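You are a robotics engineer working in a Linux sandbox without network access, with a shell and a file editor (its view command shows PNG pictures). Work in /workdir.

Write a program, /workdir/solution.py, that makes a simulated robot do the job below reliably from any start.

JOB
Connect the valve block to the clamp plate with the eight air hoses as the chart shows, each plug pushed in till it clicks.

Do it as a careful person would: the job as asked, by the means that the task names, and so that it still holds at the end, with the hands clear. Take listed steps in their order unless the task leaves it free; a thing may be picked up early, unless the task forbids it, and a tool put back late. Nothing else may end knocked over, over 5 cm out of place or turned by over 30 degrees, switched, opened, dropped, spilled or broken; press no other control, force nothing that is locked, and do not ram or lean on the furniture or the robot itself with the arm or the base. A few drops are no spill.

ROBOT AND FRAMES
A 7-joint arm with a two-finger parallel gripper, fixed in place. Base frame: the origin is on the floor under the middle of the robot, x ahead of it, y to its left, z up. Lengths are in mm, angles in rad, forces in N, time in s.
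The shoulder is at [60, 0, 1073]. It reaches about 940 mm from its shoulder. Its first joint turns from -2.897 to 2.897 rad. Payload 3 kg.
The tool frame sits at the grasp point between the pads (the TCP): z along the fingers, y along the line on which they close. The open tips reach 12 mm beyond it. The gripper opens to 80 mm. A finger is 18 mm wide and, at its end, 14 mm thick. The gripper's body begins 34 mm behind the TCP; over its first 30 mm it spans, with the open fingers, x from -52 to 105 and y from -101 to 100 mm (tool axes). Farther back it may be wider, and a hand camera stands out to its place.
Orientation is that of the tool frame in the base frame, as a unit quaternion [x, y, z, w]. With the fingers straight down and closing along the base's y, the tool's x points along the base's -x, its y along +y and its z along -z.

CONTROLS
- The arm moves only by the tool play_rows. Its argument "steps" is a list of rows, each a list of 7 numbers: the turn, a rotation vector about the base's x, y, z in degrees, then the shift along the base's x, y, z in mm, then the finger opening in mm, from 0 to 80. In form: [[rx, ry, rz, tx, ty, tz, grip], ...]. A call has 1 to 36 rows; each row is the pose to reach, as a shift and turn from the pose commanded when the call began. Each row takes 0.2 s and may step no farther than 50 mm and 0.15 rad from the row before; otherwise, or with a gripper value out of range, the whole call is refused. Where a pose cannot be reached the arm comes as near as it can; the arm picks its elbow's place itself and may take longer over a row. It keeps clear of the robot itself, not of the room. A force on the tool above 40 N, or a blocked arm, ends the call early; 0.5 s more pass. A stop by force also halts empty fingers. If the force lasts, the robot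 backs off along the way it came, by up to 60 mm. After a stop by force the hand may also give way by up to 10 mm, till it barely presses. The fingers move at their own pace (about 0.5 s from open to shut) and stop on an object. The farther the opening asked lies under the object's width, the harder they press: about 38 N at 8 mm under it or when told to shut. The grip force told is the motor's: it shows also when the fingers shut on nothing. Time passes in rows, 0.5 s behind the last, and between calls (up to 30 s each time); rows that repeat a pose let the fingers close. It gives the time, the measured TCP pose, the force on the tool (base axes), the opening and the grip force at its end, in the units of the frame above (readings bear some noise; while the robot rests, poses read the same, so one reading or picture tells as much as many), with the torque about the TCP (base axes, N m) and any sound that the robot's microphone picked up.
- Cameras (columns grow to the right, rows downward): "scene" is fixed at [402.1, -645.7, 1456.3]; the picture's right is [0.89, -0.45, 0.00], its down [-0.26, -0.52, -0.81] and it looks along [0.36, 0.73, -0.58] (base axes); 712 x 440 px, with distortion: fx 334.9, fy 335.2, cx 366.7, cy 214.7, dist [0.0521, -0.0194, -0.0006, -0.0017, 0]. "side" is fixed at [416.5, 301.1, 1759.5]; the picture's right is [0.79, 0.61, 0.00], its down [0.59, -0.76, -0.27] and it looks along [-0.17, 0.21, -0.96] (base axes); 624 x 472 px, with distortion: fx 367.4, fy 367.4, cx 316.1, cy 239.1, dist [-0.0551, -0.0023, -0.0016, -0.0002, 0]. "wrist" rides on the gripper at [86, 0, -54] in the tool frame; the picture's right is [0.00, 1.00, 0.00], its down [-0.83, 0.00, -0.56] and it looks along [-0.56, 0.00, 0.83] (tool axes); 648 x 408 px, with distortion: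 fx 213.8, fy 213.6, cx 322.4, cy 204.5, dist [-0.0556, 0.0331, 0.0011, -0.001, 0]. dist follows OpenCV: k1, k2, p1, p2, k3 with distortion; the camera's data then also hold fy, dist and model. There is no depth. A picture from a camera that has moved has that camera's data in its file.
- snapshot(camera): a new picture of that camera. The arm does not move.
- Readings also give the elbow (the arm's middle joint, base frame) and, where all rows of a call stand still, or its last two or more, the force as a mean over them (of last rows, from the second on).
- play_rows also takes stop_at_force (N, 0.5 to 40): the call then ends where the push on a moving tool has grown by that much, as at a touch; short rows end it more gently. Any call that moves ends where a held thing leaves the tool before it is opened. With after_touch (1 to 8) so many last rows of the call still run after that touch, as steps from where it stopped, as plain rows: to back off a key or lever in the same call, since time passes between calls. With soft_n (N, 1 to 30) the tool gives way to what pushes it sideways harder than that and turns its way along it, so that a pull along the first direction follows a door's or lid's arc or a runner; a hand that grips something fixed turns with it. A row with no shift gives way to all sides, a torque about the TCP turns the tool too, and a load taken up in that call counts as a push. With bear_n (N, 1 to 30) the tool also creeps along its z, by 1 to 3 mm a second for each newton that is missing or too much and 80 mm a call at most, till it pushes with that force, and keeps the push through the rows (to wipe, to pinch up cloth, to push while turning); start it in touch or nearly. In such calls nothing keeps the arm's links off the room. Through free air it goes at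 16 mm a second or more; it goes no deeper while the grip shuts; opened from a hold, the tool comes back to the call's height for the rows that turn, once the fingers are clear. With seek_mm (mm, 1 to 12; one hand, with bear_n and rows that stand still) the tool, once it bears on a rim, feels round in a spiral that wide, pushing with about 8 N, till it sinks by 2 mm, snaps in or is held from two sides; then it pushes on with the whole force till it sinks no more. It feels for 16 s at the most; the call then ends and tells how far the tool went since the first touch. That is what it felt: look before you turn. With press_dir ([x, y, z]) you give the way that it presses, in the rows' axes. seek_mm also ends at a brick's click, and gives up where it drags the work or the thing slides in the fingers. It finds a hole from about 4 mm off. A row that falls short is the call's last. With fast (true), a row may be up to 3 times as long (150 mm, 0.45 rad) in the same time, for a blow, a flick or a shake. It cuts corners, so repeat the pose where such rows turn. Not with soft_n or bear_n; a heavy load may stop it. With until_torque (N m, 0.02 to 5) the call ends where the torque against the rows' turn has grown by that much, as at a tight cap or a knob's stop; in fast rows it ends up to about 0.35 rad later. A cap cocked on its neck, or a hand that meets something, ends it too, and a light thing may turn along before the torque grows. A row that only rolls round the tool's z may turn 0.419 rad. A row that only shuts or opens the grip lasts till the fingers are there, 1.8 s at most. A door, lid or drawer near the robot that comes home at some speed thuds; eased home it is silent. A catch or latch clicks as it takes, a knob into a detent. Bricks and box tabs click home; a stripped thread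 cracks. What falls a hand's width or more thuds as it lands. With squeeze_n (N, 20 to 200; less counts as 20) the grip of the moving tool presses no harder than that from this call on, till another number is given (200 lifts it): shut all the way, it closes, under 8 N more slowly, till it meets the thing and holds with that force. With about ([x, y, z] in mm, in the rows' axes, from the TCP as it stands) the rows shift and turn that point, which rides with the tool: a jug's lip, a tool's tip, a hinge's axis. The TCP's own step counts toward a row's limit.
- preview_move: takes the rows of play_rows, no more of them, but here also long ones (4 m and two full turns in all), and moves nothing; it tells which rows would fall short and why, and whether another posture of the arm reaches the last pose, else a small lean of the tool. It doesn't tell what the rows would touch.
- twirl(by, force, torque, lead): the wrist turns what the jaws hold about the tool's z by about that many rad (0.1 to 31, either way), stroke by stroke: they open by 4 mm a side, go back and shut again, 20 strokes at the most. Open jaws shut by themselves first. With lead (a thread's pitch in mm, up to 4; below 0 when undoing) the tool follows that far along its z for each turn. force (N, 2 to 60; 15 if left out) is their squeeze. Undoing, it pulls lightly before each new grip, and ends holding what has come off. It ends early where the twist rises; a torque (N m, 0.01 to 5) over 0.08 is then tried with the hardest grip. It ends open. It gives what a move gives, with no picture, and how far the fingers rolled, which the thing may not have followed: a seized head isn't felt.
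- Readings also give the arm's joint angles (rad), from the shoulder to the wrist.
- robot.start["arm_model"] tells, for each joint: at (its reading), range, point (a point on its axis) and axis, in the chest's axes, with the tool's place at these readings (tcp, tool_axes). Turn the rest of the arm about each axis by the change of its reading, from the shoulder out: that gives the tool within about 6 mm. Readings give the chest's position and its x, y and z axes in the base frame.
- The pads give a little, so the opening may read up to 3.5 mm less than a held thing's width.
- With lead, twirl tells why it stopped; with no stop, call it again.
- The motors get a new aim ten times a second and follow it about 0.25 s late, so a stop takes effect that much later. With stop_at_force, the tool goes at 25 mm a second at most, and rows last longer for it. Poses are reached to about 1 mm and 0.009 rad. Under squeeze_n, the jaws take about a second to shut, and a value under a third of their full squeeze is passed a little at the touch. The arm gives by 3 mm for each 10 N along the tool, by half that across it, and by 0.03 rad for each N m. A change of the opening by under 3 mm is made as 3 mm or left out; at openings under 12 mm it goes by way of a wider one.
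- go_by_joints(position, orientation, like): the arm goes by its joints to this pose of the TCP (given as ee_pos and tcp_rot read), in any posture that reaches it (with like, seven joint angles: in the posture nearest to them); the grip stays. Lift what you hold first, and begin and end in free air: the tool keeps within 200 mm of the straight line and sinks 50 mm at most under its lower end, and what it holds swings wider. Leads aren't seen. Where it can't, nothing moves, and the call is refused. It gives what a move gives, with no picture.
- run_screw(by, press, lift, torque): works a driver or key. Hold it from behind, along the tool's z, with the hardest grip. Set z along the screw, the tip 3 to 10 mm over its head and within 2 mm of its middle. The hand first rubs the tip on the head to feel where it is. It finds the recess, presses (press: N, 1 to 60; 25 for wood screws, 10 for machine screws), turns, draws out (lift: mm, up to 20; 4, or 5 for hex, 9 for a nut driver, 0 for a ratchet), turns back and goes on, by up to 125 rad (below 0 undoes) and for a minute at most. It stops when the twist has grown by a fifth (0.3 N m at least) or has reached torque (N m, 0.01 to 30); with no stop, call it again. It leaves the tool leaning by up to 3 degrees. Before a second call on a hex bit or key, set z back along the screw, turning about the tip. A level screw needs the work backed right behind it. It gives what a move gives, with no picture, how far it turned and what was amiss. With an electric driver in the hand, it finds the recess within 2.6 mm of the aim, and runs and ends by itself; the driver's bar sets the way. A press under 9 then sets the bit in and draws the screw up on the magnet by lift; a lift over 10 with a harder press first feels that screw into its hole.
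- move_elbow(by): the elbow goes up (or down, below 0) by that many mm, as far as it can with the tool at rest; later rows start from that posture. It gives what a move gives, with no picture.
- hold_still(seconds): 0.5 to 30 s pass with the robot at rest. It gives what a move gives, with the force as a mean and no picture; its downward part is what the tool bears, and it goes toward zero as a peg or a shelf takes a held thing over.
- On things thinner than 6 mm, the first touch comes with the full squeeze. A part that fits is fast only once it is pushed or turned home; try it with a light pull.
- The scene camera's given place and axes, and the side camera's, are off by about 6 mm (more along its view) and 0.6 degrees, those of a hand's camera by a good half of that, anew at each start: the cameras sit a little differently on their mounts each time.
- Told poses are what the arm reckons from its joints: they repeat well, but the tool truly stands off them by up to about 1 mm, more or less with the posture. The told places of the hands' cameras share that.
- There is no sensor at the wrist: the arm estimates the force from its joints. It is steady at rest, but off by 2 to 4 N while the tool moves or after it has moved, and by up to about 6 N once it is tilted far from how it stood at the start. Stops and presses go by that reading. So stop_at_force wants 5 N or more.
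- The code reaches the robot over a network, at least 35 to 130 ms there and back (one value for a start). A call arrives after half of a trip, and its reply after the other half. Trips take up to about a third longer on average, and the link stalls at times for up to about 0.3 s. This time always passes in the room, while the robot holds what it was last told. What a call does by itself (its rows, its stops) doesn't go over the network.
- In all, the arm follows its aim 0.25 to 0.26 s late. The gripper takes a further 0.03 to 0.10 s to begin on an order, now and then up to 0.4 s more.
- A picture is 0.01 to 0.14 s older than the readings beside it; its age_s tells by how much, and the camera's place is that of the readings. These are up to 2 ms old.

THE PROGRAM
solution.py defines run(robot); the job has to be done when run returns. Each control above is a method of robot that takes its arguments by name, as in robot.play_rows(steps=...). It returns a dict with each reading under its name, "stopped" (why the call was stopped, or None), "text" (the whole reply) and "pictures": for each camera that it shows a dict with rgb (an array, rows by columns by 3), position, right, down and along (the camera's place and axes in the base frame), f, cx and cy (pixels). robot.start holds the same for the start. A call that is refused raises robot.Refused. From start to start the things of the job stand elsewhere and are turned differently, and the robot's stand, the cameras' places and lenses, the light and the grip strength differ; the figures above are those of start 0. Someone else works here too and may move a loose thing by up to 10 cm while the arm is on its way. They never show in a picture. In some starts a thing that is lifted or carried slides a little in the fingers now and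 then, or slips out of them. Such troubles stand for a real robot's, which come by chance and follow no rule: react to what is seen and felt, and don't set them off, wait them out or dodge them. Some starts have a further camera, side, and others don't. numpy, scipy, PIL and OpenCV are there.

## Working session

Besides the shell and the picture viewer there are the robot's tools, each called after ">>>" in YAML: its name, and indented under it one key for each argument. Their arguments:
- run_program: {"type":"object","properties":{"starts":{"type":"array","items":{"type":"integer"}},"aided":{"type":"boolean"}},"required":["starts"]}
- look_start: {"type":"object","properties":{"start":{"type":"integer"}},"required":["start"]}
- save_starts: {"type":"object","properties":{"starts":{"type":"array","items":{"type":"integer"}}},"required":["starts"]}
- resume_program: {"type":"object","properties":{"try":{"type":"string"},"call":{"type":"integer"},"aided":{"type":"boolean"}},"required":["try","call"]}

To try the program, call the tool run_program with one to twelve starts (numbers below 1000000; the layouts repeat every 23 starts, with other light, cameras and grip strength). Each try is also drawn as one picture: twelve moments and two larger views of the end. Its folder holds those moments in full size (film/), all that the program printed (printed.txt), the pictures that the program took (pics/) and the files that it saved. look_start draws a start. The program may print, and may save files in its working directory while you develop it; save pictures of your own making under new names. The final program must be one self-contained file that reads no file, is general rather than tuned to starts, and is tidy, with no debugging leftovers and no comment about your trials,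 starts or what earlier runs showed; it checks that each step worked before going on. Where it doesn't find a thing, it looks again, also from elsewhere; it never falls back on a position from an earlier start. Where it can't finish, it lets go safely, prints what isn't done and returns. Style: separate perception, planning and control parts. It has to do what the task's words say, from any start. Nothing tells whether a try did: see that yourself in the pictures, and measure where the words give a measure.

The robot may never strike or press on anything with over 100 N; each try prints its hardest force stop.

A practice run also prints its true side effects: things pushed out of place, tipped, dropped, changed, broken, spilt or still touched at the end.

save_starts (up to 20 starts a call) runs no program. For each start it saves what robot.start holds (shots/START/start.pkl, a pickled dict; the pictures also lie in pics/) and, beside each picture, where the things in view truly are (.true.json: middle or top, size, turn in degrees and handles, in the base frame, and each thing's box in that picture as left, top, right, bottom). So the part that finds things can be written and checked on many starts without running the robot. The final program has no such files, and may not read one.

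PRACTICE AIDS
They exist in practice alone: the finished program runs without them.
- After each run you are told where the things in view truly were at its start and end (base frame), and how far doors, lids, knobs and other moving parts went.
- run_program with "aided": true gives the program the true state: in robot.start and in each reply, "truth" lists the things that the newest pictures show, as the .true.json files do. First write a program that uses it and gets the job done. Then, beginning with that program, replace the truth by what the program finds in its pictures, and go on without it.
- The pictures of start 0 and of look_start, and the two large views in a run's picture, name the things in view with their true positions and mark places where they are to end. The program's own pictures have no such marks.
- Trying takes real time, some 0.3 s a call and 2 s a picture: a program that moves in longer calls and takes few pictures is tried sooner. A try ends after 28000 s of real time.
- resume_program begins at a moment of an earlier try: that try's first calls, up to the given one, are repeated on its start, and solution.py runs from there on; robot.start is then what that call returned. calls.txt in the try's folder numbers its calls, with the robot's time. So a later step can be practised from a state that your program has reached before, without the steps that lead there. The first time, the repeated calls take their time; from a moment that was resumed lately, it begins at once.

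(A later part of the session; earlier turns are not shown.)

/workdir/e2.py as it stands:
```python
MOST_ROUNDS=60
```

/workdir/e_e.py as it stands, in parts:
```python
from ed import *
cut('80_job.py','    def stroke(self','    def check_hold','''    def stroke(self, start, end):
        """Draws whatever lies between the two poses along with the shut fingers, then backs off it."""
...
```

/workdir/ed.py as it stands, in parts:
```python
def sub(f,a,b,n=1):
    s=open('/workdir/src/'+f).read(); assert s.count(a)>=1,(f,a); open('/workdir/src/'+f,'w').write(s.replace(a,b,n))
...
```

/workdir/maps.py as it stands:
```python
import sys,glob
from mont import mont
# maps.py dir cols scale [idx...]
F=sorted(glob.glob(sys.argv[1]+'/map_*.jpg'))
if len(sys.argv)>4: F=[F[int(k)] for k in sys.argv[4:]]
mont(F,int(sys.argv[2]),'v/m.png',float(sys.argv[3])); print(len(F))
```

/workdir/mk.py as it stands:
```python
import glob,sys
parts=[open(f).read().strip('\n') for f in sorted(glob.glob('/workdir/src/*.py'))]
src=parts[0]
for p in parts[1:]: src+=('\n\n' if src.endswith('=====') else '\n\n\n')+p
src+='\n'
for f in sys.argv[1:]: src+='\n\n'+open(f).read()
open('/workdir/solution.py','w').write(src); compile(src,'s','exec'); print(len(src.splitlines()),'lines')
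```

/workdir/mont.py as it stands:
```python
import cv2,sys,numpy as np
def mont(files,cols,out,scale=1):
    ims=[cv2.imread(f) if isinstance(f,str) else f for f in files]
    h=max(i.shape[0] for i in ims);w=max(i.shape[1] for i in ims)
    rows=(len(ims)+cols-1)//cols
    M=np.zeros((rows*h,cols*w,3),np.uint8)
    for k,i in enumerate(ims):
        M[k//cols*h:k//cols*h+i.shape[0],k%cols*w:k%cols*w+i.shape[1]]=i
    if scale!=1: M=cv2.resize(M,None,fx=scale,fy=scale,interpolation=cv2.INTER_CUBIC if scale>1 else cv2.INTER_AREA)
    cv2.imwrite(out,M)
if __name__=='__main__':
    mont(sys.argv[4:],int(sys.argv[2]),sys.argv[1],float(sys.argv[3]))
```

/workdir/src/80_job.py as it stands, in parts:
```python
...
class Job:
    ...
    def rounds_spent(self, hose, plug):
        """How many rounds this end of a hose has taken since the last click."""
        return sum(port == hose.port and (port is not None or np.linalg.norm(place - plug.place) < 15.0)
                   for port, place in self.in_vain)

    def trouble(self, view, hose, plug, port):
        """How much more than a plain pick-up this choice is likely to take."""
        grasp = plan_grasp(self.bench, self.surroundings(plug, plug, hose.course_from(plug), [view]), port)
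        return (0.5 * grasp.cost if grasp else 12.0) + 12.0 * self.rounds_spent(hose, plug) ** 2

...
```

```bash
cd /workdir; cat > /tmp/p.py <<'E'
from ed import *
sub('80_job.py','''        return (0.5 * grasp.cost if grasp else 12.0) + 12.0 * self.rounds_spent(hose, plug) ** 2''','''        weariness = (4.0 if hose.port else 12.0) * self.rounds_spent(hose, plug) ** 2
        return (0.5 * grasp.cost if grasp else 12.0) + weariness''')
E
PYTHONPATH=. python3 /tmp/p.py; sed -i 's/MOST_ROUNDS=60/MOST_ROUNDS=80/' e2.py; python3 mk.py exp_log.py e2.py; python3 -c "print([(s,s%23) for s in [501,524,547,493,516,495,488,486,483,484,485,487]])"
```

```text
1992 lines
[(501, 18), (524, 18), (547, 18), (493, 10), (516, 10), (495, 12), (488, 5), (486, 3), (483, 0), (484, 1), (485, 2), (487, 4)]
```

>>> run_program:
  starts: [501,524,547,493,516,495,488,486,483,484,485,487]

```text
start 501: the program ran to its end; ended at 1275 s after 534 calls; force stops 0; side effects: none; picture: runs/032_start501/film.png
truly, at the start (base frame, mm): blue air hose middle [201.0, 412.0, 744.0]; blue hose plug middle [-59.0, 415.0, 747.0], turned -91.0 degrees; blue hose plug middle [461.0, 408.0, 747.0], turned -92.0 degrees; yellow air hose middle [180.0, 456.0, 744.0]; yellow hose plug middle [-80.0, 456.0, 747.0], turned -92.0 degrees; yellow hose plug middle [440.0, 456.0, 747.0], turned -91.0 degrees; blue air hose middle [180.0, 484.0, 744.0]; blue hose plug middle [-80.0, 484.0, 747.0], turned -90.0 degrees; blue hose plug middle [440.0, 484.0, 747.0], turned -91.0 degrees; yellow air hose middle [244.0, 631.0, 744.0]; yellow hose plug middle [-16.0, 641.0, 747.0], turned -108.0 degrees; yellow hose plug middle [503.0, 614.0, 747.0], turned -107.0 degrees; blue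 air hose middle [180.0, 540.0, 744.0]; blue hose plug middle [-80.0, 540.0, 747.0], turned -90.0 degrees; blue hose plug middle [440.0, 540.0, 747.0], turned -91.0 degrees; yellow air hose middle [245.0, 569.0, 744.0]
truly, at the end (base frame, mm): blue air hose middle [232.0, 555.0, 760.0]; blue hose plug middle [105.0, 680.0, 770.0], turned -7.0 degrees; blue hose plug middle [357.0, 680.0, 770.0], turned -22.0 degrees; yellow air hose middle [265.0, 556.0, 758.0]; yellow hose plug middle [139.0, 680.0, 770.0], turned 1.0 degrees; yellow hose plug middle [391.0, 680.0, 770.0], turned 12.0 degrees; blue air hose middle [95.0, 555.0, 757.0]; blue hose plug middle [-31.0, 679.0, 770.0], turned 2.0 degrees; blue hose plug middle [221.0, 680.0, 769.0], turned -7.0 degrees; yellow air hose middle [265.0, 590.0, 753.0]; yellow hose plug middle [71.0, 680.0, 770.0], turned 43.0 degrees; yellow hose plug middle [458.0, 679.0, 770.0], turned -8.0 degrees; blue air hose middle [229.0, 590.0, 759.0]; blue hose plug middle [37.0, 680.0, 770.0], turned 14.0 degrees; blue hose plug middle [424.0, 679.0, 770.0], turned -84.0 degrees; yellow air hose middle [128.0, 556.0, 755.0]
All eight hoses are connected.

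start 524: the program ran to its end; ended at 1688 s after 676 calls; force stops 0; side effects: none; picture: runs/032_start524/film.png
truly, at the start (base frame, mm): blue air hose middle [201.0, 412.0, 744.0]; blue hose plug middle [-59.0, 415.0, 747.0], turned -91.0 degrees; blue hose plug middle [461.0, 408.0, 747.0], turned -92.0 degrees; yellow air hose middle [180.0, 456.0, 744.0]; yellow hose plug middle [-80.0, 456.0, 747.0], turned -92.0 degrees; yellow hose plug middle [440.0, 456.0, 747.0], turned -91.0 degrees; blue air hose middle [180.0, 484.0, 744.0]; blue hose plug middle [-80.0, 484.0, 747.0], turned -90.0 degrees; blue hose plug middle [440.0, 484.0, 747.0], turned -91.0 degrees; yellow air hose middle [244.0, 631.0, 744.0]; yellow hose plug middle [-16.0, 641.0, 747.0], turned -108.0 degrees; yellow hose plug middle [503.0, 614.0, 747.0], turned -107.0 degrees; blue air hose middle [180.0, 540.0, 744.0]; blue hose plug middle [-80.0, 540.0, 747.0], turned -90.0 degrees; blue hose plug middle [440.0, 540.0, 747.0], turned -91.0 degrees; yellow air hose middle [245.0, 569.0, 744.0]
truly, at the end (base frame, mm): blue air hose middle [233.0, 555.0, 760.0]; blue hose plug middle [105.0, 680.0, 771.0], turned -4.0 degrees; blue hose plug middle [357.0, 680.0, 770.0], turned -9.0 degrees; yellow air hose middle [265.0, 556.0, 758.0]; yellow hose plug middle [139.0, 680.0, 770.0], turned -3.0 degrees; yellow hose plug middle [391.0, 680.0, 770.0], turned -171.0 degrees; blue air hose middle [94.0, 555.0, 758.0]; blue hose plug middle [-31.0, 680.0, 770.0], turned 3.0 degrees; blue hose plug middle [221.0, 680.0, 770.0], turned 0.0 degrees; yellow air hose middle [129.0, 589.0, 754.0]; yellow hose plug middle [-64.0, 679.0, 770.0], turned 124.0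 degrees; yellow hose plug middle [322.0, 680.0, 770.0], turned -117.0 degrees; blue air hose middle [232.0, 592.0, 758.0]; blue hose plug middle [37.0, 680.0, 770.0], turned 20.0 degrees; blue hose plug middle [424.0, 680.0, 770.0], turned -135.0 degrees; yellow air hose middle [128.0, 556.0, 756.0]
All eight hoses are connected.

start 547: the program ran to its end; ended at 1103 s after 477 calls; force stops 0; side effects: none; picture: runs/032_start547/film.png
truly, at the start (base frame, mm): blue air hose middle [201.0, 412.0, 744.0]; blue hose plug middle [-59.0, 415.0, 747.0], turned -91.0 degrees; blue hose plug middle [461.0, 408.0, 747.0], turned -92.0 degrees; yellow air hose middle [180.0, 456.0, 744.0]; yellow hose plug middle [-80.0, 456.0, 747.0], turned -92.0 degrees; yellow hose plug middle [440.0, 456.0, 747.0], turned -91.0 degrees; blue air hose middle [180.0, 484.0, 744.0]; blue hose plug middle [-80.0, 484.0, 747.0], turned -90.0 degrees; blue hose plug middle [440.0, 484.0, 747.0], turned -91.0 degrees; yellow air hose middle [244.0, 631.0, 744.0]; yellow hose plug middle [-16.0, 641.0, 747.0], turned -108.0 degrees; yellow hose plug middle [503.0, 614.0, 747.0], turned -107.0 degrees; blue air hose middle [180.0, 540.0, 744.0]; blue hose plug middle [-80.0, 540.0, 747.0], turned -90.0 degrees; blue hose plug middle [440.0, 540.0, 747.0], turned -91.0 degrees; yellow air hose middle [245.0, 569.0, 744.0]
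truly, at the end (base frame, mm): blue air hose middle [232.0, 555.0, 759.0]; blue hose plug middle [105.0, 680.0, 770.0], turned -3.0 degrees; blue hose plug middle [357.0, 680.0, 770.0], turned -7.0 degrees; yellow air hose middle [265.0, 556.0, 757.0]; yellow hose plug middle [139.0, 680.0, 770.0], turned 0.0 degrees; yellow hose plug middle [391.0, 680.0, 770.0], turned -33.0 degrees; blue air hose middle [95.0, 555.0, 758.0]; blue hose plug middle [-31.0, 680.0, 770.0], turned -61.0 degrees; blue hose plug middle [221.0, 680.0, 770.0], turned 12.0 degrees; yellow air hose middle [265.0, 591.0, 753.0]; yellow hose plug middle [71.0, 680.0, 770.0], turned 49.0 degrees; yellow hose plug middle [458.0, 680.0, 770.0], turned -5.0 degrees; blue air hose middle [234.0, 592.0, 758.0]; blue hose plug middle [37.0, 680.0, 770.0], turned 3.0 degrees; blue hose plug middle [424.0, 679.0, 770.0], turned -135.0 degrees; yellow air hose middle [128.0, 556.0, 756.0]
All eight hoses are connected.

start 493: the program ran to its end; ended at 1229 s after 524 calls; force stops 0; side effects: none; picture: runs/032_start493/film.png
truly, at the start (base frame, mm): blue air hose middle [271.0, 417.0, 744.0]; blue hose plug middle [12.0, 408.0, 747.0], turned -93.0 degrees; blue hose plug middle [531.0, 427.0, 747.0], turned -96.0 degrees; yellow air hose middle [368.0, 461.0, 748.0]; yellow hose plug middle [112.0, 421.0, 748.0], turned -84.0 degrees; yellow hose plug middle [619.0, 528.0, 747.0], turned 106.0 degrees; blue air hose middle [240.0, 461.0, 744.0]; blue hose plug middle [-17.0, 491.0, 747.0], turned -101.0 degrees; blue hose plug middle [498.0, 463.0, 747.0], turned -80.0 degrees; yellow air hose middle [328.0, 505.0, 744.0]; yellow hose plug middle [70.0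, 520.0, 747.0], turned -91.0 degrees; yellow hose plug middle [587.0, 478.0, 747.0], turned -96.0 degrees; blue air hose middle [254.0, 553.0, 746.0]; blue hose plug middle [-2.0, 544.0, 747.0], turned -92.0 degrees; blue hose plug middle [491.0, 637.0, 748.0], turned 125.0 degrees; yellow air hose middle [280.0, 569.0, 744.0]
truly, at the end (base frame, mm): blue air hose middle [332.0, 555.0, 761.0]; blue hose plug middle [205.0, 680.0, 771.0], turned -15.0 degrees; blue hose plug middle [457.0, 680.0, 770.0], turned -60.0 degrees; yellow air hose middle [365.0, 555.0, 756.0]; yellow hose plug middle [239.0, 680.0, 769.0], turned -3.0 degrees; yellow hose plug middle [491.0, 679.0, 770.0], turned 1.0 degrees; blue air hose middle [194.0, 555.0, 758.0]; blue hose plug middle [69.0, 680.0, 770.0], turned 48.0 degrees; blue hose plug middle [321.0, 679.0, 770.0], turned -31.0 degrees; yellow air hose middle [230.0, 555.0, 756.0]; yellow hose plug middle [103.0, 680.0, 770.0], turned 6.0 degrees; yellow hose plug middle [355.0, 680.0, 770.0], turned -3.0 degrees; blue air hose middle [331.0, 593.0, 758.0]; blue hose plug middle [137.0, 680.0, 770.0], turned 2.0 degrees; blue hose plug middle [524.0, 680.0, 770.0], turned -2.0 degrees; yellow air hose middle [363.0, 592.0, 757.0]
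All eight hoses are connected.

start 516: the program ran to its end; ended at 1239 s after 548 calls; force stops 0; side effects: none; picture: runs/032_start516/film.png
truly, at the start (base frame, mm): blue air hose middle [272.0, 417.0, 744.0]; blue hose plug middle [12.0, 408.0, 747.0], turned -93.0 degrees; blue hose plug middle [531.0, 426.0, 747.0], turned -96.0 degrees; yellow air hose middle [368.0, 461.0, 748.0]; yellow hose plug middle [112.0, 421.0, 748.0], turned -84.0 degrees; yellow hose plug middle [619.0, 527.0, 747.0], turned 106.0 degrees; blue air hose middle [240.0, 460.0, 744.0]; blue hose plug middle [-17.0, 491.0, 747.0], turned -101.0 degrees; blue hose plug middle [499.0, 463.0, 747.0], turned -80.0 degrees; yellow air hose middle [329.0, 505.0, 744.0]; yellow hose plug middle [70.0, 520.0, 747.0], turned -91.0 degrees; yellow hose plug middle [587.0, 478.0, 747.0], turned -96.0 degrees; blue air hose middle [255.0, 553.0, 746.0]; blue hose plug middle [-2.0, 544.0, 747.0], turned -92.0 degrees; blue hose plug middle [491.0, 637.0, 748.0], turned 125.0 degrees; yellow air hose middle [280.0, 569.0, 744.0]
truly, at the end (base frame, mm): blue air hose middle [330.0, 555.0, 761.0]; blue hose plug middle [205.0, 680.0, 770.0], turned 25.0 degrees; blue hose plug middle [457.0, 680.0, 770.0], turned -153.0 degrees; yellow air hose middle [363.0, 556.0, 758.0]; yellow hose plug middle [239.0, 680.0, 770.0], turned 169.0 degrees; yellow hose plug middle [491.0, 680.0, 770.0], turned 176.0 degrees; blue air hose middle [194.0, 555.0, 759.0]; blue hose plug middle [69.0, 680.0, 770.0], turned 80.0 degrees; blue hose plug middle [321.0, 680.0, 770.0], turned -2.0 degrees; yellow air hose middle [229.0, 556.0, 755.0]; yellow hose plug middle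 [103.0, 680.0, 770.0], turned 25.0 degrees; yellow hose plug middle [355.0, 680.0, 770.0], turned -3.0 degrees; blue air hose middle [332.0, 591.0, 757.0]; blue hose plug middle [138.0, 679.0, 770.0], turned -177.0 degrees; blue hose plug middle [525.0, 680.0, 770.0], turned 178.0 degrees; yellow air hose middle [365.0, 589.0, 759.0]
All eight hoses are connected.

start 495: the program ran to its end; ended at 1018 s after 447 calls; force stops 0; side effects: none; picture: runs/032_start495/film.png
truly, at the start (base frame, mm): blue air hose middle [540.0, 119.0, 744.0]; blue hose plug middle [340.0, 283.0, 747.0], turned -130.0 degrees; blue hose plug middle [726.0, -63.0, 747.0], turned -148.0 degrees; yellow air hose middle [492.0, 199.0, 744.0]; yellow hose plug middle [298.0, 373.0, 747.0], turned -149.0 degrees; yellow hose plug middle [685.0, 26.0, 747.0], turned -140.0 degrees; blue air hose middle [540.0, 215.0, 744.0]; blue hose plug middle [356.0, 399.0, 747.0], turned -135.0 degrees; blue hose plug middle [724.0, 31.0, 747.0], turned -136.0 degrees; yellow air hose middle [560.0, 235.0, 744.0]; yellow hose plug middle [376.0, 419.0, 747.0], turned -137.0 degrees; yellow hose plug middle [744.0, 51.0, 747.0], turned -136.0 degrees; blue air hose middle [580.0, 254.0, 744.0]; blue hose plug middle [396.0, 438.0, 747.0], turned -135.0 degrees; blue hose plug middle [764.0, 71.0, 747.0], turned -136.0 degrees; yellow air hose middle [676.0, 256.0, 744.0]
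truly, at the end (base frame, mm): blue air hose middle [625.0, 230.0, 759.0]; blue hose plug middle [626.0, 406.0, 770.0], turned -78.0 degrees; blue hose plug middle [804.0, 228.0, 770.0], turned -45.0 degrees; yellow air hose middle [651.0, 205.0, 757.0]; yellow hose plug middle [650.0, 383.0, 770.0], turned -47.0 degrees; yellow hose plug middle [828.0, 204.0, 770.0], turned -62.0 degrees; blue air hose middle [530.0, 325.0, 757.0]; blue hose plug middle [530.0, 503.0, 770.0], turned -28.0 degrees; blue hose plug middle [708.0, 324.0, 770.0], turned -47.0 degrees; yellow air hose middle [553.0, 303.0, 755.0]; yellow hose plug middle [553.0, 478.0, 770.0], turned -39.0 degrees; yellow hose plug middle [731.0, 300.0, 770.0], turned -46.0 degrees; blue air hose middle [651.0, 254.0, 757.0]; blue hose plug middle [578.0, 454.0, 770.0], turned 13.0 degrees; blue hose plug middle [851.0, 181.0, 770.0], turned 178.0 degrees; yellow air hose middle [676.0, 230.0, 753.0]
All eight hoses are connected.

start 488: the program ran to its end; ended at 1015 s after 469 calls; force stops 0; side effects: none; picture: runs/032_start488/film.png
truly, at the start (base frame, mm): blue air hose middle [326.0, -311.0, 746.0]; blue hose plug middle [396.0, -65.0, 748.0], turned 166.0 degrees; blue hose plug middle [318.0, -568.0, 747.0], turned 5.0 degrees; yellow air hose middle [343.0, -208.0, 744.0]; yellow hose plug middle [310.0, 49.0, 747.0], turned 173.0 degrees; yellow hose plug middle [341.0, -467.0, 747.0], turned 145.0 degrees; blue air hose middle [387.0, -292.0, 744.0]; blue hose plug middle [380.0, -32.0, 747.0], turned 79.0 degrees; blue hose plug middle [393.0, -552.0, 747.0], turned 144.0 degrees; yellow air hose middle [411.0, -230.0, 744.0]; yellow hose plug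 middle [412.0, 30.0, 747.0], turned 164.0 degrees; yellow hose plug middle [412.0, -490.0, 747.0], turned 163.0 degrees; blue air hose middle [498.0, -337.0, 747.0]; blue hose plug middle [425.0, -88.0, 747.0], turned -161.0 degrees; blue hose plug middle [543.0, -591.0, 747.0], turned 4.0 degrees; yellow air hose middle [463.0, -208.0, 744.0]
truly, at the end (base frame, mm): blue air hose middle [458.0, -289.0, 762.0]; blue hose plug middle [580.0, -155.0, 770.0], turned 90.0 degrees; blue hose plug middle [580.0, -407.0, 770.0], turned 90.0 degrees; yellow air hose middle [455.0, -313.0, 759.0]; yellow hose plug middle [580.0, -189.0, 770.0], turned -91.0 degrees; yellow hose plug middle [580.0, -441.0, 769.0], turned -176.0 degrees; blue air hose middle [479.0, -168.0, 761.0]; blue hose plug middle [580.0, -19.0, 770.0], turned 9.0 degrees; blue hose plug middle [580.0, -271.0, 770.0], turned -131.0 degrees; yellow air hose middle [456.0, -179.0, 755.0]; yellow hose plug middle [580.0, -53.0, 770.0], turned -1.0 degrees; yellow hose plug middle [580.0, -305.0, 770.0], turned 125.0 degrees; blue air hose middle [493.0, -282.0, 755.0]; blue hose plug middle [580.0, -88.0, 770.0], turned 92.0 degrees; blue hose plug middle [580.0, -475.0, 770.0], turned 90.0 degrees; yellow air hose middle [490.0, -314.0, 758.0]
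All eight hoses are connected.

start 486: the program ran to its end; ended at 1196 s after 536 calls; force stops 0; side effects: none; picture: runs/032_start486/film.png
truly, at the start (base frame, mm): blue air hose middle [430.0, 105.0, 744.0]; blue hose plug middle [246.0, 288.0, 747.0], turned -135.0 degrees; blue hose plug middle [614.0, -79.0, 747.0], turned -136.0 degrees; yellow air hose middle [450.0, 124.0, 744.0]; yellow hose plug middle [266.0, 308.0, 747.0], turned -137.0 degrees; yellow hose plug middle [634.0, -59.0, 747.0], turned -137.0 degrees; blue air hose middle [553.0, 71.0, 744.0]; blue hose plug middle [360.0, 244.0, 747.0], turned 41.0 degrees; blue hose plug middle [766.0, -76.0, 747.0], turned -122.0 degrees; yellow air hose middle [484.0, 160.0, 745.0]; yellow hose plug middle [305.0, 349.0, 747.0], turned 44.0 degrees; yellow hose plug middle [656.0, -34.0, 748.0], turned -132.0 degrees; blue air hose middle [509.0, 184.0, 744.0]; blue hose plug middle [325.0, 368.0, 747.0], turned -140.0 degrees; blue hose plug middle [693.0, 0.0, 747.0], turned -154.0 degrees; yellow air hose middle [717.0, 177.0, 768.0]
truly, at the end (base frame, mm): blue air hose middle [557.0, 157.0, 759.0]; blue hose plug middle [554.0, 335.0, 769.0], turned -41.0 degrees; blue hose plug middle [733.0, 158.0, 770.0], turned -56.0 degrees; yellow air hose middle [580.0, 135.0, 757.0]; yellow hose plug middle [579.0, 311.0, 770.0], turned -28.0 degrees; yellow hose plug middle [757.0, 134.0, 770.0], turned -63.0 degrees; blue air hose middle [461.0, 253.0, 758.0]; blue hose plug middle [459.0, 432.0, 770.0], turned -33.0 degrees; blue hose plug middle [637.0, 254.0, 770.0], turned -53.0 degrees; yellow air hose middle [484.0, 230.0, 755.0]; yellow hose plug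 middle [483.0, 408.0, 770.0], turned -45.0 degrees; yellow hose plug middle [661.0, 229.0, 770.0], turned -45.0 degrees; blue air hose middle [581.0, 183.0, 757.0]; blue hose plug middle [507.0, 383.0, 770.0], turned -35.0 degrees; blue hose plug middle [781.0, 110.0, 770.0], turned 163.0 degrees; yellow air hose middle [510.0, 258.0, 755.0]
All eight hoses are connected.

start 483: the program ran to its end; ended at 1043 s after 463 calls; force stops 0; side effects: none; picture: runs/032_start483/film.png
truly, at the start (base frame, mm): blue air hose middle [271.0, 423.0, 744.0]; blue hose plug middle [11.0, 419.0, 747.0], turned -89.0 degrees; blue hose plug middle [531.0, 427.0, 747.0], turned -90.0 degrees; yellow air hose middle [280.0, 456.0, 744.0]; yellow hose plug middle [20.0, 456.0, 747.0], turned -92.0 degrees; yellow hose plug middle [540.0, 456.0, 747.0], turned -92.0 degrees; blue air hose middle [280.0, 484.0, 744.0]; blue hose plug middle [20.0, 484.0, 747.0], turned -95.0 degrees; blue hose plug middle [540.0, 484.0, 747.0], turned -107.0 degrees; yellow air hose middle [280.0, 512.0, 744.0]; yellow hose plug middle [20.0, 512.0, 747.0], turned -92.0 degrees; yellow hose plug middle [540.0, 512.0, 747.0], turned -92.0 degrees; blue air hose middle [280.0, 540.0, 744.0]; blue hose plug middle [20.0, 540.0, 747.0], turned -95.0 degrees; blue hose plug middle [540.0, 540.0, 747.0], turned -104.0 degrees; yellow air hose middle [356.0, 596.0, 747.0]
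truly, at the end (base frame, mm): blue air hose middle [332.0, 555.0, 760.0]; blue hose plug middle [205.0, 680.0, 770.0], turned -34.0 degrees; blue hose plug middle [457.0, 680.0, 770.0], turned -39.0 degrees; yellow air hose middle [365.0, 555.0, 758.0]; yellow hose plug middle [239.0, 679.0, 770.0], turned 13.0 degrees; yellow hose plug middle [491.0, 680.0, 770.0], turned -106.0 degrees; blue air hose middle [196.0, 556.0, 758.0]; blue hose plug middle [69.0, 680.0, 770.0], turned -179.0 degrees; blue hose plug middle [321.0, 680.0, 770.0], turned -178.0 degrees; yellow air hose middle [229.0, 556.0, 755.0]; yellow hose plug middle [103.0, 680.0, 770.0], turned 17.0 degrees; yellow hose plug middle [355.0, 680.0, 770.0], turned -26.0 degrees; blue air hose middle [331.0, 590.0, 759.0]; blue hose plug middle [138.0, 679.0, 770.0], turned 19.0 degrees; blue hose plug middle [525.0, 680.0, 770.0], turned -168.0 degrees; yellow air hose middle [364.0, 588.0, 755.0]
All eight hoses are connected.

start 484: the program ran to its end; ended at 1066 s after 462 calls; force stops 0; side effects: none; picture: runs/032_start484/film.png
truly, at the start (base frame, mm): blue air hose middle [220.0, 413.0, 744.0]; blue hose plug middle [-40.0, 405.0, 747.0], turned -96.0 degrees; blue hose plug middle [480.0, 416.0, 747.0], turned -118.0 degrees; yellow air hose middle [230.0, 452.0, 744.0]; yellow hose plug middle [-30.0, 456.0, 747.0], turned -107.0 degrees; yellow hose plug middle [490.0, 438.0, 747.0], turned -104.0 degrees; blue air hose middle [230.0, 484.0, 744.0]; blue hose plug middle [-30.0, 484.0, 747.0], turned -98.0 degrees; blue hose plug middle [490.0, 484.0, 747.0], turned 108.0 degrees; yellow air hose middle [334.0, 622.0, 749.0]; yellow hose plug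 middle [79.0, 675.0, 748.0], turned -98.0 degrees; yellow hose plug middle [589.0, 572.0, 747.0], turned 82.0 degrees; blue air hose middle [223.0, 529.0, 744.0]; blue hose plug middle [-37.0, 536.0, 747.0], turned -97.0 degrees; blue hose plug middle [483.0, 526.0, 747.0], turned -93.0 degrees; yellow air hose middle [226.0, 545.0, 746.0]
truly, at the end (base frame, mm): blue air hose middle [283.0, 555.0, 760.0]; blue hose plug middle [155.0, 680.0, 770.0], turned -73.0 degrees; blue hose plug middle [407.0, 679.0, 770.0], turned -144.0 degrees; yellow air hose middle [313.0, 555.0, 757.0]; yellow hose plug middle [189.0, 680.0, 770.0], turned 4.0 degrees; yellow hose plug middle [441.0, 679.0, 770.0], turned 3.0 degrees; blue air hose middle [146.0, 555.0, 758.0]; blue hose plug middle [19.0, 680.0, 770.0], turned 167.0 degrees; blue hose plug middle [271.0, 680.0, 770.0], turned -136.0 degrees; yellow air hose middle [315.0, 590.0, 755.0]; yellow hose plug middle [122.0, 679.0, 770.0], turned -179.0 degrees; yellow hose plug middle [508.0, 680.0, 770.0], turned 179.0 degrees; blue air hose middle [281.0, 590.0, 759.0]; blue hose plug middle [88.0, 680.0, 770.0], turned 14.0 degrees; blue hose plug middle [474.0, 680.0, 770.0], turned -126.0 degrees; yellow air hose middle [178.0, 556.0, 753.0]
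All eight hoses are connected.

start 485: the program ran to its end; ended at 1076 s after 487 calls; force stops 0; side effects: none; picture: runs/032_start485/film.png
truly, at the start (base frame, mm): blue air hose middle [310.0, 417.0, 744.0]; blue hose plug middle [50.0, 408.0, 747.0], turned -88.0 degrees; blue hose plug middle [570.0, 427.0, 747.0], turned -89.0 degrees; yellow air hose middle [235.0, 438.0, 744.0]; yellow hose plug middle [-25.0, 428.0, 747.0], turned -91.0 degrees; yellow hose plug middle [495.0, 447.0, 747.0], turned -90.0 degrees; blue air hose middle [315.0, 471.0, 744.0]; blue hose plug middle [55.0, 471.0, 747.0], turned -90.0 degrees; blue hose plug middle [575.0, 470.0, 747.0], turned -91.0 degrees; yellow air hose middle [387.0, 556.0, 744.0]; yellow hose plug middle [132.0, 506.0, 747.0], turned -138.0 degrees; yellow hose plug middle [642.0, 602.0, 747.0], turned -103.0 degrees; blue air hose middle [262.0, 524.0, 746.0]; blue hose plug middle [3.0, 547.0, 747.0], turned -98.0 degrees; blue hose plug middle [521.0, 518.0, 747.0], turned 90.0 degrees; yellow air hose middle [281.0, 579.0, 745.0]
truly, at the end (base frame, mm): blue air hose middle [332.0, 555.0, 761.0]; blue hose plug middle [205.0, 680.0, 770.0], turned 114.0 degrees; blue hose plug middle [457.0, 679.0, 770.0], turned -27.0 degrees; yellow air hose middle [365.0, 555.0, 759.0]; yellow hose plug middle [239.0, 680.0, 770.0], turned 4.0 degrees; yellow hose plug middle [491.0, 679.0, 770.0], turned -75.0 degrees; blue air hose middle [196.0, 556.0, 759.0]; blue hose plug middle [69.0, 680.0, 770.0], turned -180.0 degrees; blue hose plug middle [321.0, 680.0, 770.0], turned -180.0 degrees; yellow air hose middle [365.0, 588.0, 760.0]; yellow hose plug middle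 [172.0, 679.0, 770.0], turned 5.0 degrees; yellow hose plug middle [558.0, 679.0, 770.0], turned -9.0 degrees; blue air hose middle [331.0, 590.0, 757.0]; blue hose plug middle [138.0, 680.0, 770.0], turned -178.0 degrees; blue hose plug middle [524.0, 680.0, 770.0], turned 179.0 degrees; yellow air hose middle [228.0, 556.0, 755.0]
All eight hoses are connected.

start 487: the program ran to its end; ended at 931 s after 409 calls; force stops 0; side effects: none; picture: runs/032_start487/film.png
truly, at the start (base frame, mm): blue air hose middle [448.0, 144.0, 744.0]; blue hose plug middle [266.0, 329.0, 747.0], turned -136.0 degrees; blue hose plug middle [631.0, -41.0, 747.0], turned -137.0 degrees; yellow air hose middle [450.0, 195.0, 744.0]; yellow hose plug middle [266.0, 379.0, 747.0], turned -137.0 degrees; yellow hose plug middle [634.0, 11.0, 747.0], turned -136.0 degrees; blue air hose middle [469.0, 214.0, 744.0]; blue hose plug middle [286.0, 399.0, 747.0], turned -142.0 degrees; blue hose plug middle [645.0, 23.0, 747.0], turned -176.0 degrees; yellow air hose middle [486.0, 231.0, 744.0]; yellow hose plug middle [306.0, 418.0, 747.0], turned -151.0 degrees; yellow hose plug middle [656.0, 35.0, 747.0], turned -155.0 degrees; blue air hose middle [575.0, 210.0, 746.0]; blue hose plug middle [379.0, 380.0, 747.0], turned -149.0 degrees; blue hose plug middle [769.0, 37.0, 747.0], turned 48.0 degrees; yellow air hose middle [506.0, 278.0, 744.0]
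truly, at the end (base frame, mm): blue air hose middle [556.0, 228.0, 760.0]; blue hose plug middle [555.0, 406.0, 770.0], turned -47.0 degrees; blue hose plug middle [733.0, 228.0, 770.0], turned -68.0 degrees; yellow air hose middle [581.0, 205.0, 758.0]; yellow hose plug middle [579.0, 382.0, 770.0], turned -43.0 degrees; yellow hose plug middle [757.0, 204.0, 770.0], turned -173.0 degrees; blue air hose middle [460.0, 325.0, 758.0]; blue hose plug middle [459.0, 502.0, 770.0], turned -37.0 degrees; blue hose plug middle [637.0, 324.0, 770.0], turned -47.0 degrees; yellow air hose middle [484.0, 302.0, 755.0]; yellow hose plug middle [483.0, 478.0, 770.0], turned 49.0 degrees; yellow hose plug middle [660.0, 300.0, 770.0], turned 29.0 degrees; blue air hose middle [581.0, 256.0, 758.0]; blue hose plug middle [507.0, 454.0, 770.0], turned 135.0 degrees; blue hose plug middle [780.0, 180.0, 770.0], turned 134.0 degrees; yellow air hose middle [603.0, 229.0, 758.0]
All eight hoses are connected.
```

```bash
cd /workdir; grep -h "^TRUTH" runs/032_*/log.txt; grep -c "thud" runs/032_*/log.txt | tr '\n' ' '; echo; for d in runs/032_*; do python3 sm.py $d | awk -v d=$d '{n++; if(/MISS/)m++; if(/SLIP/)s++; if(/haul/)h++; if(/UNSEEN/)u++; if(/rake/)r++} END{print d,n-3,"rounds miss",m+0,"slip",s+0,"haul",h+0,"unseen",u+0,"rake",r+0}'; done; grep -ho "'heard': '[^']*'" runs/032_*/log.txt | sed 's/[0-9.]\+//g' | sort | uniq -c; python3 sm.py runs/032_start524 | sed -n 8,28p; cat endmaps.py | head -5; python3 endmaps.py runs/032_*
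```

```text
TRUTH links 17 26 21 31 11 20 17 27 open []
TRUTH links 82 26 23 37 11 21 17 25 open []
TRUTH links 20 28 33 27 14 21 19 26 open []
TRUTH links 19 26 26 66 12 22 20 28 open []
TRUTH links 16 25 23 29 9 19 15 24 open []
TRUTH links 19 29 35 29 100 22 18 26 open []
TRUTH links 21 28 27 31 14 22 19 28 open []
TRUTH links 17 28 25 60 11 20 18 26 open []
TRUTH links 17 25 22 37 12 21 17 26 open []
TRUTH links 25 32 40 32 16 26 21 31 open []
TRUTH links 15 22 23 31 10 18 15 22 open []
TRUTH links 23 40 31 36 17 23 23 28 open []
runs/032_start483/log.txt:0 runs/032_start484/log.txt:0 runs/032_start485/log.txt:0 runs/032_start486/log.txt:0 runs/032_start487/log.txt:0 runs/032_start488/log.txt:0 runs/032_start493/log.txt:0 runs/032_start495/log.txt:0 runs/032_start501/log.txt:0 runs/032_start516/log.txt:0 runs/032_start524/log.txt:0 runs/032_start547/log.txt:0 
runs/032_start483 20 rounds miss 0 slip 0 haul 0 unseen 0 rake 1
runs/032_start484 20 rounds miss 0 slip 1 haul 0 unseen 0 rake 0
runs/032_start485 22 rounds miss 2 slip 0 haul 2 unseen 0 rake 1
runs/032_start486 23 rounds miss 0 slip 1 haul 1 unseen 0 rake 2
runs/032_start487 17 rounds miss 0 slip 0 haul 0 unseen 0 rake 0
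runs/032_start488 19 rounds miss 0 slip 0 haul 0 unseen 0 rake 1
runs/032_start493 22 rounds miss 1 slip 0 haul 0 unseen 0 rake 1
runs/032_start495 20 rounds miss 1 slip 0 haul 0 unseen 0 rake 2
runs/032_start501 25 rounds miss 1 slip 0 haul 1 unseen 0 rake 3
runs/032_start516 25 rounds miss 2 slip 0 haul 0 unseen 0 rake 0
runs/032_start524 37 rounds miss 6 slip 1 haul 5 unseen 0 rake 2
runs/032_start547 21 rounds miss 0 slip 0 haul 0 unseen 0 rake 3
    192 'heard': 'snap'
124/p34 n1 b(389,-74,35).92>12 z15.6p0.3 g38,38 s0 {seek} OK6
147/p38 n2 y(90,-61,179).94>01 g12,38 s0 {seek} OK6
170/p42 n3 doubt0.64 y(480,-93,5).81>13 g12,12 shift s0 MISS
180/p45 n3 doubt0.32 y(479,-89,6).84>13 g8,16 nudge
191/p48 n3 doubt0.25 y(480,-105,-0).76>13 z7.5p2.2 g26,2 s0[-20. -0.] {seek} OK6
217/p52 n4 y(483,-55,20).87>17 g38,38 s-4 {seek} OK5
239/p56 n5 y(112,-130,162).65>05 g2,2 X shift s-8 MISS
253/p61 n5 stray y(558,-18,90).00>05
259/p64 n5 stray y(558,-18,90).00>05
265/p67 n5 stray b(534,-152,-0).95>16 g19,38 s0 {seek} OK6
292/p73 n6 stray b(112,-179,173).95>04 g19,29 s0 {seek} OK6
319/p79 n7 stray y(558,-18,90).00>05 {joints 0.976 0.463 > 1.337 0.049 }
326/p82 n7 stray y(558,-18,90).00>05
332/p85 n7 stray y(558,-18,90).00>05
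338/p88 n7 stray y(89,-139,182).83>03 g38,7 s0[11. 11.] MISS
349/p91 n7 doubt0.02 y(89,-148,183).82>03 g38,6 nudge
360/p94 n7 doubt0.02 y(91,-169,190).91>03 g27,22 s0 {seek} OK6
383/p98 n8 y(516,-135,14).83>11 g10,38 s0[-8. -8.] {seek} OK5
407/p102 n9 y(120,-134,184).69>05 z7.5p-2.5 g2,2 X haul s-458 {off 0.5}
426/p106 n9 y(131,-135,186).54>05 g2,2 X haul s-458 {off 0.0} MISS
443/p110 n9 y(130,-136,186).59>05 g2,2 X haul s-176 {off -0.5}
import sys,glob,cv2,numpy as np
ims=[]
for d in sys.argv[1:]:
    im=cv2.imread(sorted(glob.glob(d+'/map_*.jpg'))[-1])[10:290,110:770].copy(); cv2.putText(im,d.split('start')[-1],(5,270),0,.8,(0,0,255),2); ims.append(im)
while len(ims)%3: ims.append(ims[0]*0)
```

View /workdir/v/m.png

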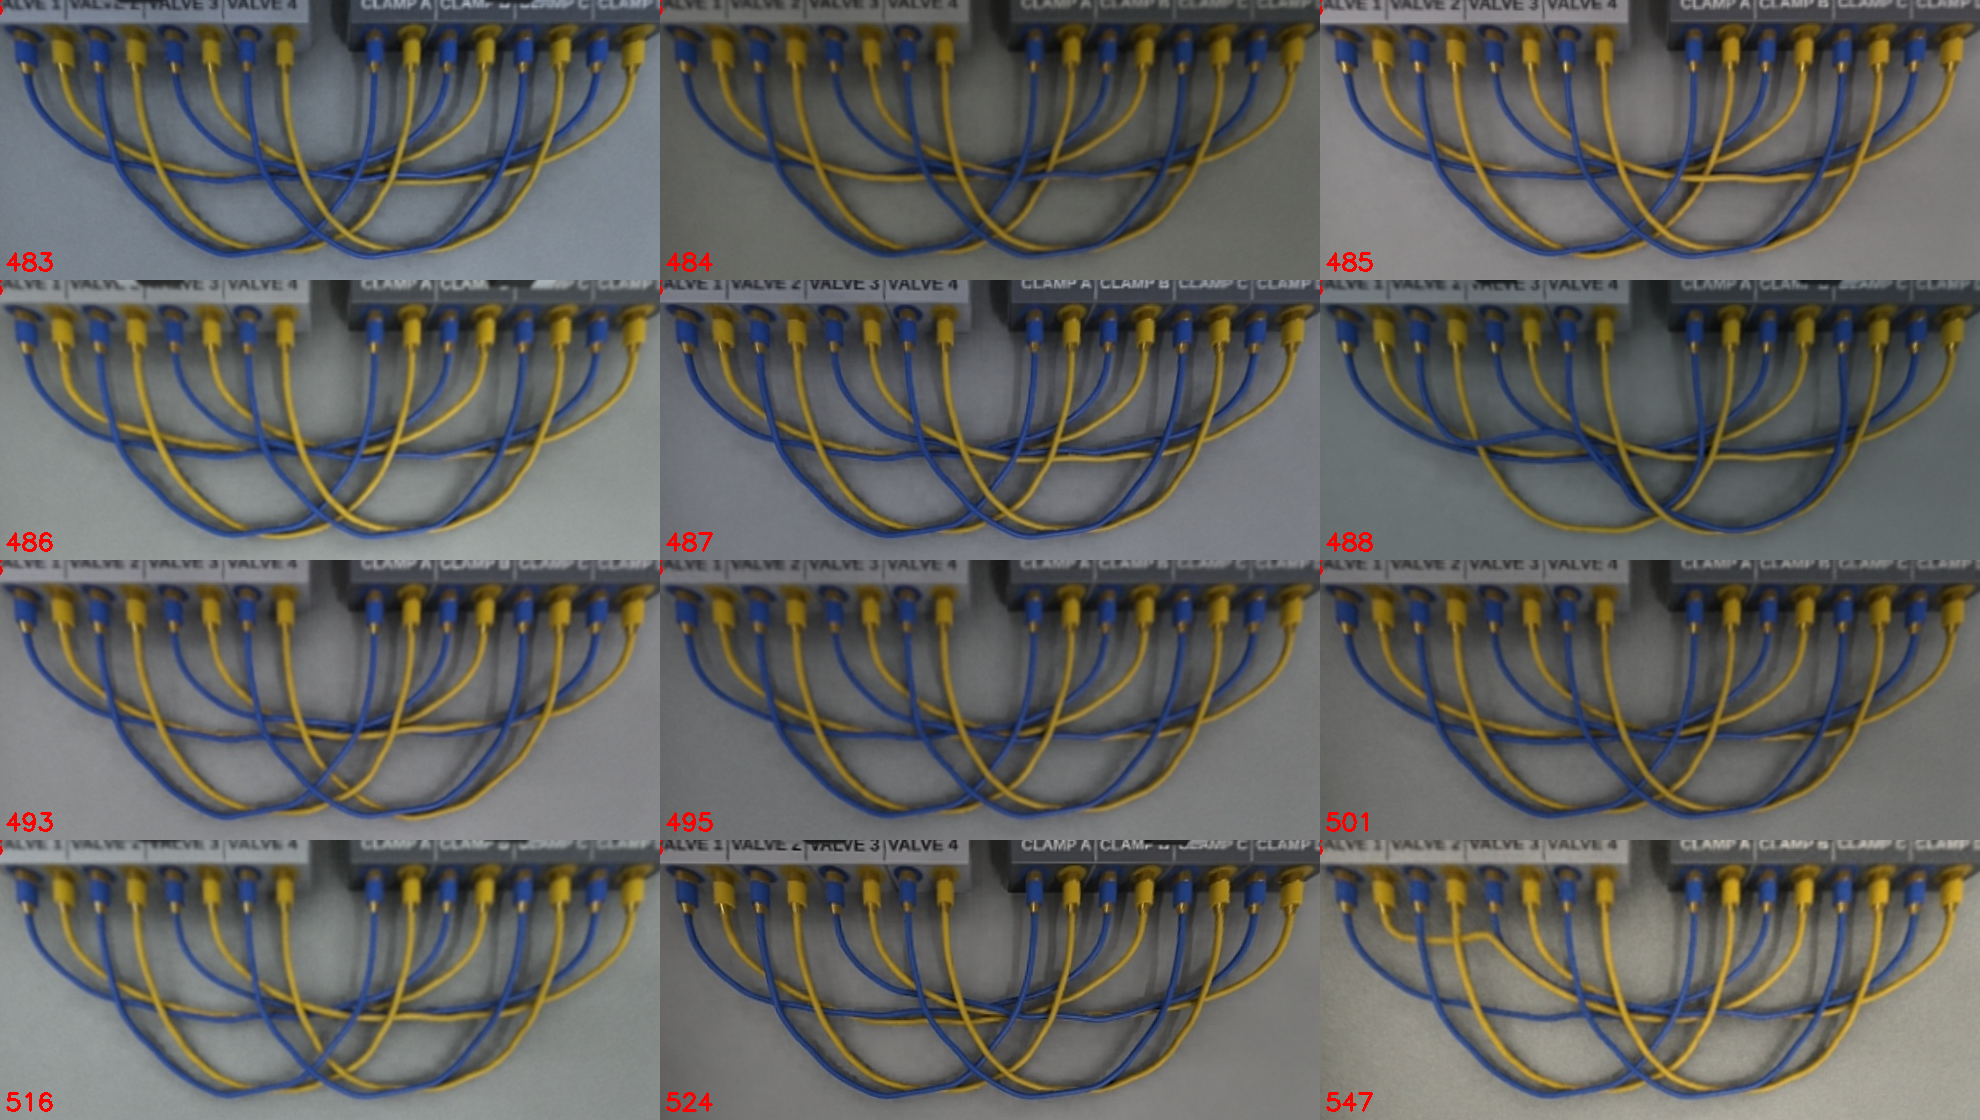

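```bash
cd /workdir; python3 sm.py runs/032_start524 | sed -n 29,34p; python3 maps.py runs/032_start524 2 0.8 11 12 13 24 25 27 28 29
```

```text
463/p114 n9 y(137,-140,197).79>05 z10.1p12.6 g18,2 X shift s0 MISS
473/p117 n9 y(136,-138,195).78>05 z8.7p4.7 g19,2 X haul s-230 {off 0.0}
493/p121 n9 y(131,-133,189).82>05 z14.7p-0.7 g38,38 s0 {seek} OK6
517/p125 n10 b(25,-208,181).95>02 g12,38 s0 {seek} OK5
539/p129 n11 b(470,-205,4).95>10 g38,18 s0 {seek} OK7
563/p133 n12 y(533,-236,-1).82>15 g38,36 s0 {seek} OK6
8
```

View /workdir/v/m.png

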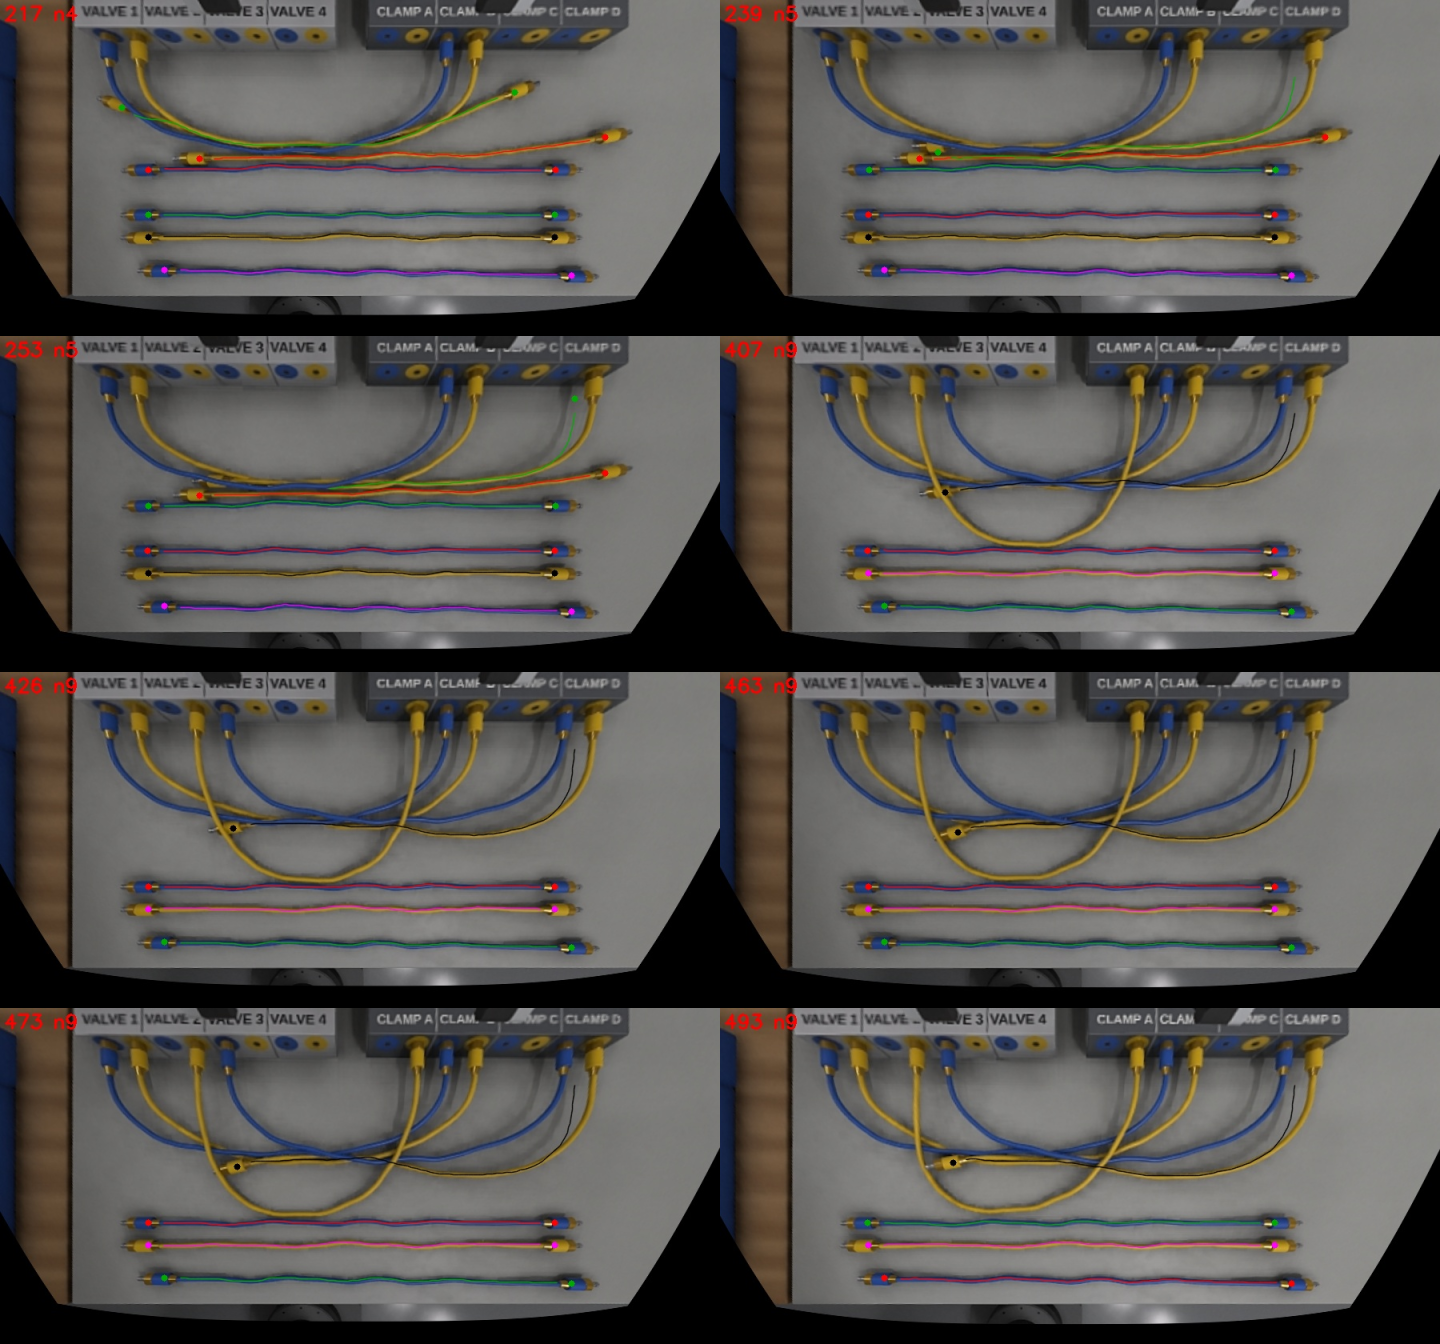

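```bash
cd /workdir; cp -r src src_v6; python3 mk.py; cp solution.py final_candidate.py; awk 'length>120{print FILENAME": "FNR}' solution.py; python3 -m pyflakes solution.py 2>&1 | head; grep -n "dbg\|open(\|pickle\|imwrite\|truth\|print(" solution.py; python3 - <<'E'
import ast,re
s=open('/workdir/solution.py').read(); t=ast.parse(s)
names=set()
for n in ast.walk(t):
    if isinstance(n,(ast.FunctionDef,ast.ClassDef)): names.add(n.name)
for n in t.body:
    if isinstance(n,ast.Assign):
        for x in n.targets:
            for y in ast.walk(x):
                if isinstance(y,ast.Name): names.add(y.id)
    if isinstance(n,(ast.Import,ast.ImportFrom)):
        names|={a.asname or a.name for a in n.names}
print('unused:',[n for n in names if len(re.findall(r'\b'+re.escape(n)+r'\b',s))<2])
E
sed -n 1,45p solution.py; sed -n '/^def plan_hauls/,/^def plan_rest/p' solution.py
```

```text
1883 lines
python3.13: No module named pyflakes
467:    leeway tells how far the truth may be from the given plug: along it, across it, upward,
1876:        print(f"No hose is connected: {reason}.")
1881:        print(f"Not connected: {port_name(valve)} to {port_name(clamp)}.")
1883:        print("All eight hoses are connected.")
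unused: ['run', '__post_init__']
"""Connects a valve block to a clamp plate with eight air hoses, as a chart shows.

Lengths are in mm and angles in degrees unless a name says otherwise. Once the blocks are
found, everything is done in the bench frame: x runs along the row of ports (left to right
as seen from the front), y points into the blocks, z is the height over the table.
"""
import itertools
from contextlib import suppress
from dataclasses import dataclass, field, replace
from functools import partial

import cv2
import numpy as np
from scipy import ndimage
from scipy.optimize import least_squares, linear_sum_assignment
from scipy.spatial import cKDTree
from scipy.spatial.distance import cdist
from scipy.spatial.transform import Rotation

BLUE, YELLOW, BRASS = "blue", "yellow", "brass"

# Dimensions of the parts.
PORT_PITCH = 34.0
PORT_HEIGHT = 30.0
PORT_RADIUS = 13.0
BLOCK_HEIGHT = 47.0
BLOCK_DEPTH = 105.0
BLOCK_MARGIN = 22.0        # a block reaches this far beyond its outer ports
FITTINGS_FRONT = 50.0      # solenoids and clamps stand on the blocks from this far back
FITTINGS_HEIGHT = (76.0, 85.0)
HOSE_RADIUS = 3.5
HOSE_LENGTH = 472.0        # between its two plugs
SLEEVE_RADIUS = 7.5
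# Places along a plug, from the middle of its coloured sleeve toward its pin.
TAIL_END, SLEEVE_HALF, COLLAR_END, PIN_MIDDLE, PIN_END = -18.0, 10.0, 18.5, 26.0, 30.0


def other_colour(colour):
    return YELLOW if colour == BLUE else BLUE


def unit(vector):
    vector = np.asarray(vector, float)
    return vector / np.linalg.norm(vector, axis=-1, keepdims=True)

def plan_hauls(bench, around):
    """Ways to swing a hose from a port into the open, where its other plug can't be got at."""
    inside = in_work_area(around.points, 10.0) & (around.stations < -150.0) & (around.stations > 10.0 - HOSE_LENGTH)
    pinches = filter(None, (pinch_at(bench, around, station) for station in around.stations[inside][::3]))
    best = []
    for pinch in sorted(pinches, key=lambda grasp: grasp.cost + 0.1 * grasp.station):
        if all(abs(pinch.station - other.station) > 40.0 for other in best):
            best.append(pinch)
    side = 1 if around.points[-1, 0] > around.plug.place[0] else -1
    if not in_work_area(easy_course(around.plug, side, 0.0)[1][-1], 30.0):
        side = -side
    rises = (-10.0, 6.0) if around.points[-1, 1] > -170.0 else (8.0, -2.0)
    hauls = []
    for rise, pinch in itertools.product(rises, best[:3]):
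        lengths, points, yaws = easy_course(around.plug, side, rise)
        held = TAIL_END - pinch.station
        there = np.abs(lengths - held).argmin()
        swing = wrapped(yaws[there] + 180.0 - around.at(pinch.station)[1])
        goal = Pose(points[there], pinch.pose.yaw + swing, pinch.pose.pitch)
        height = np.clip(min(0.55 * held, 50.0 + 0.7 * (HOSE_LENGTH - held)), 60.0, 165.0)
        top = pinch.pose.shifted(heading(around.at(pinch.station)[1]) * 0.4 * height).at_height(height)
        top = top.shifted([0, min(-90.0 - top.place[1], 0.0), 0])
        if bench.reaches(goal.at_height(15.0)) and bench.reaches(top):
            hauls.append(Haul(pinch, top, goal))
    return hauls


def plan_rest(bench, view, plug, hose, port):
```

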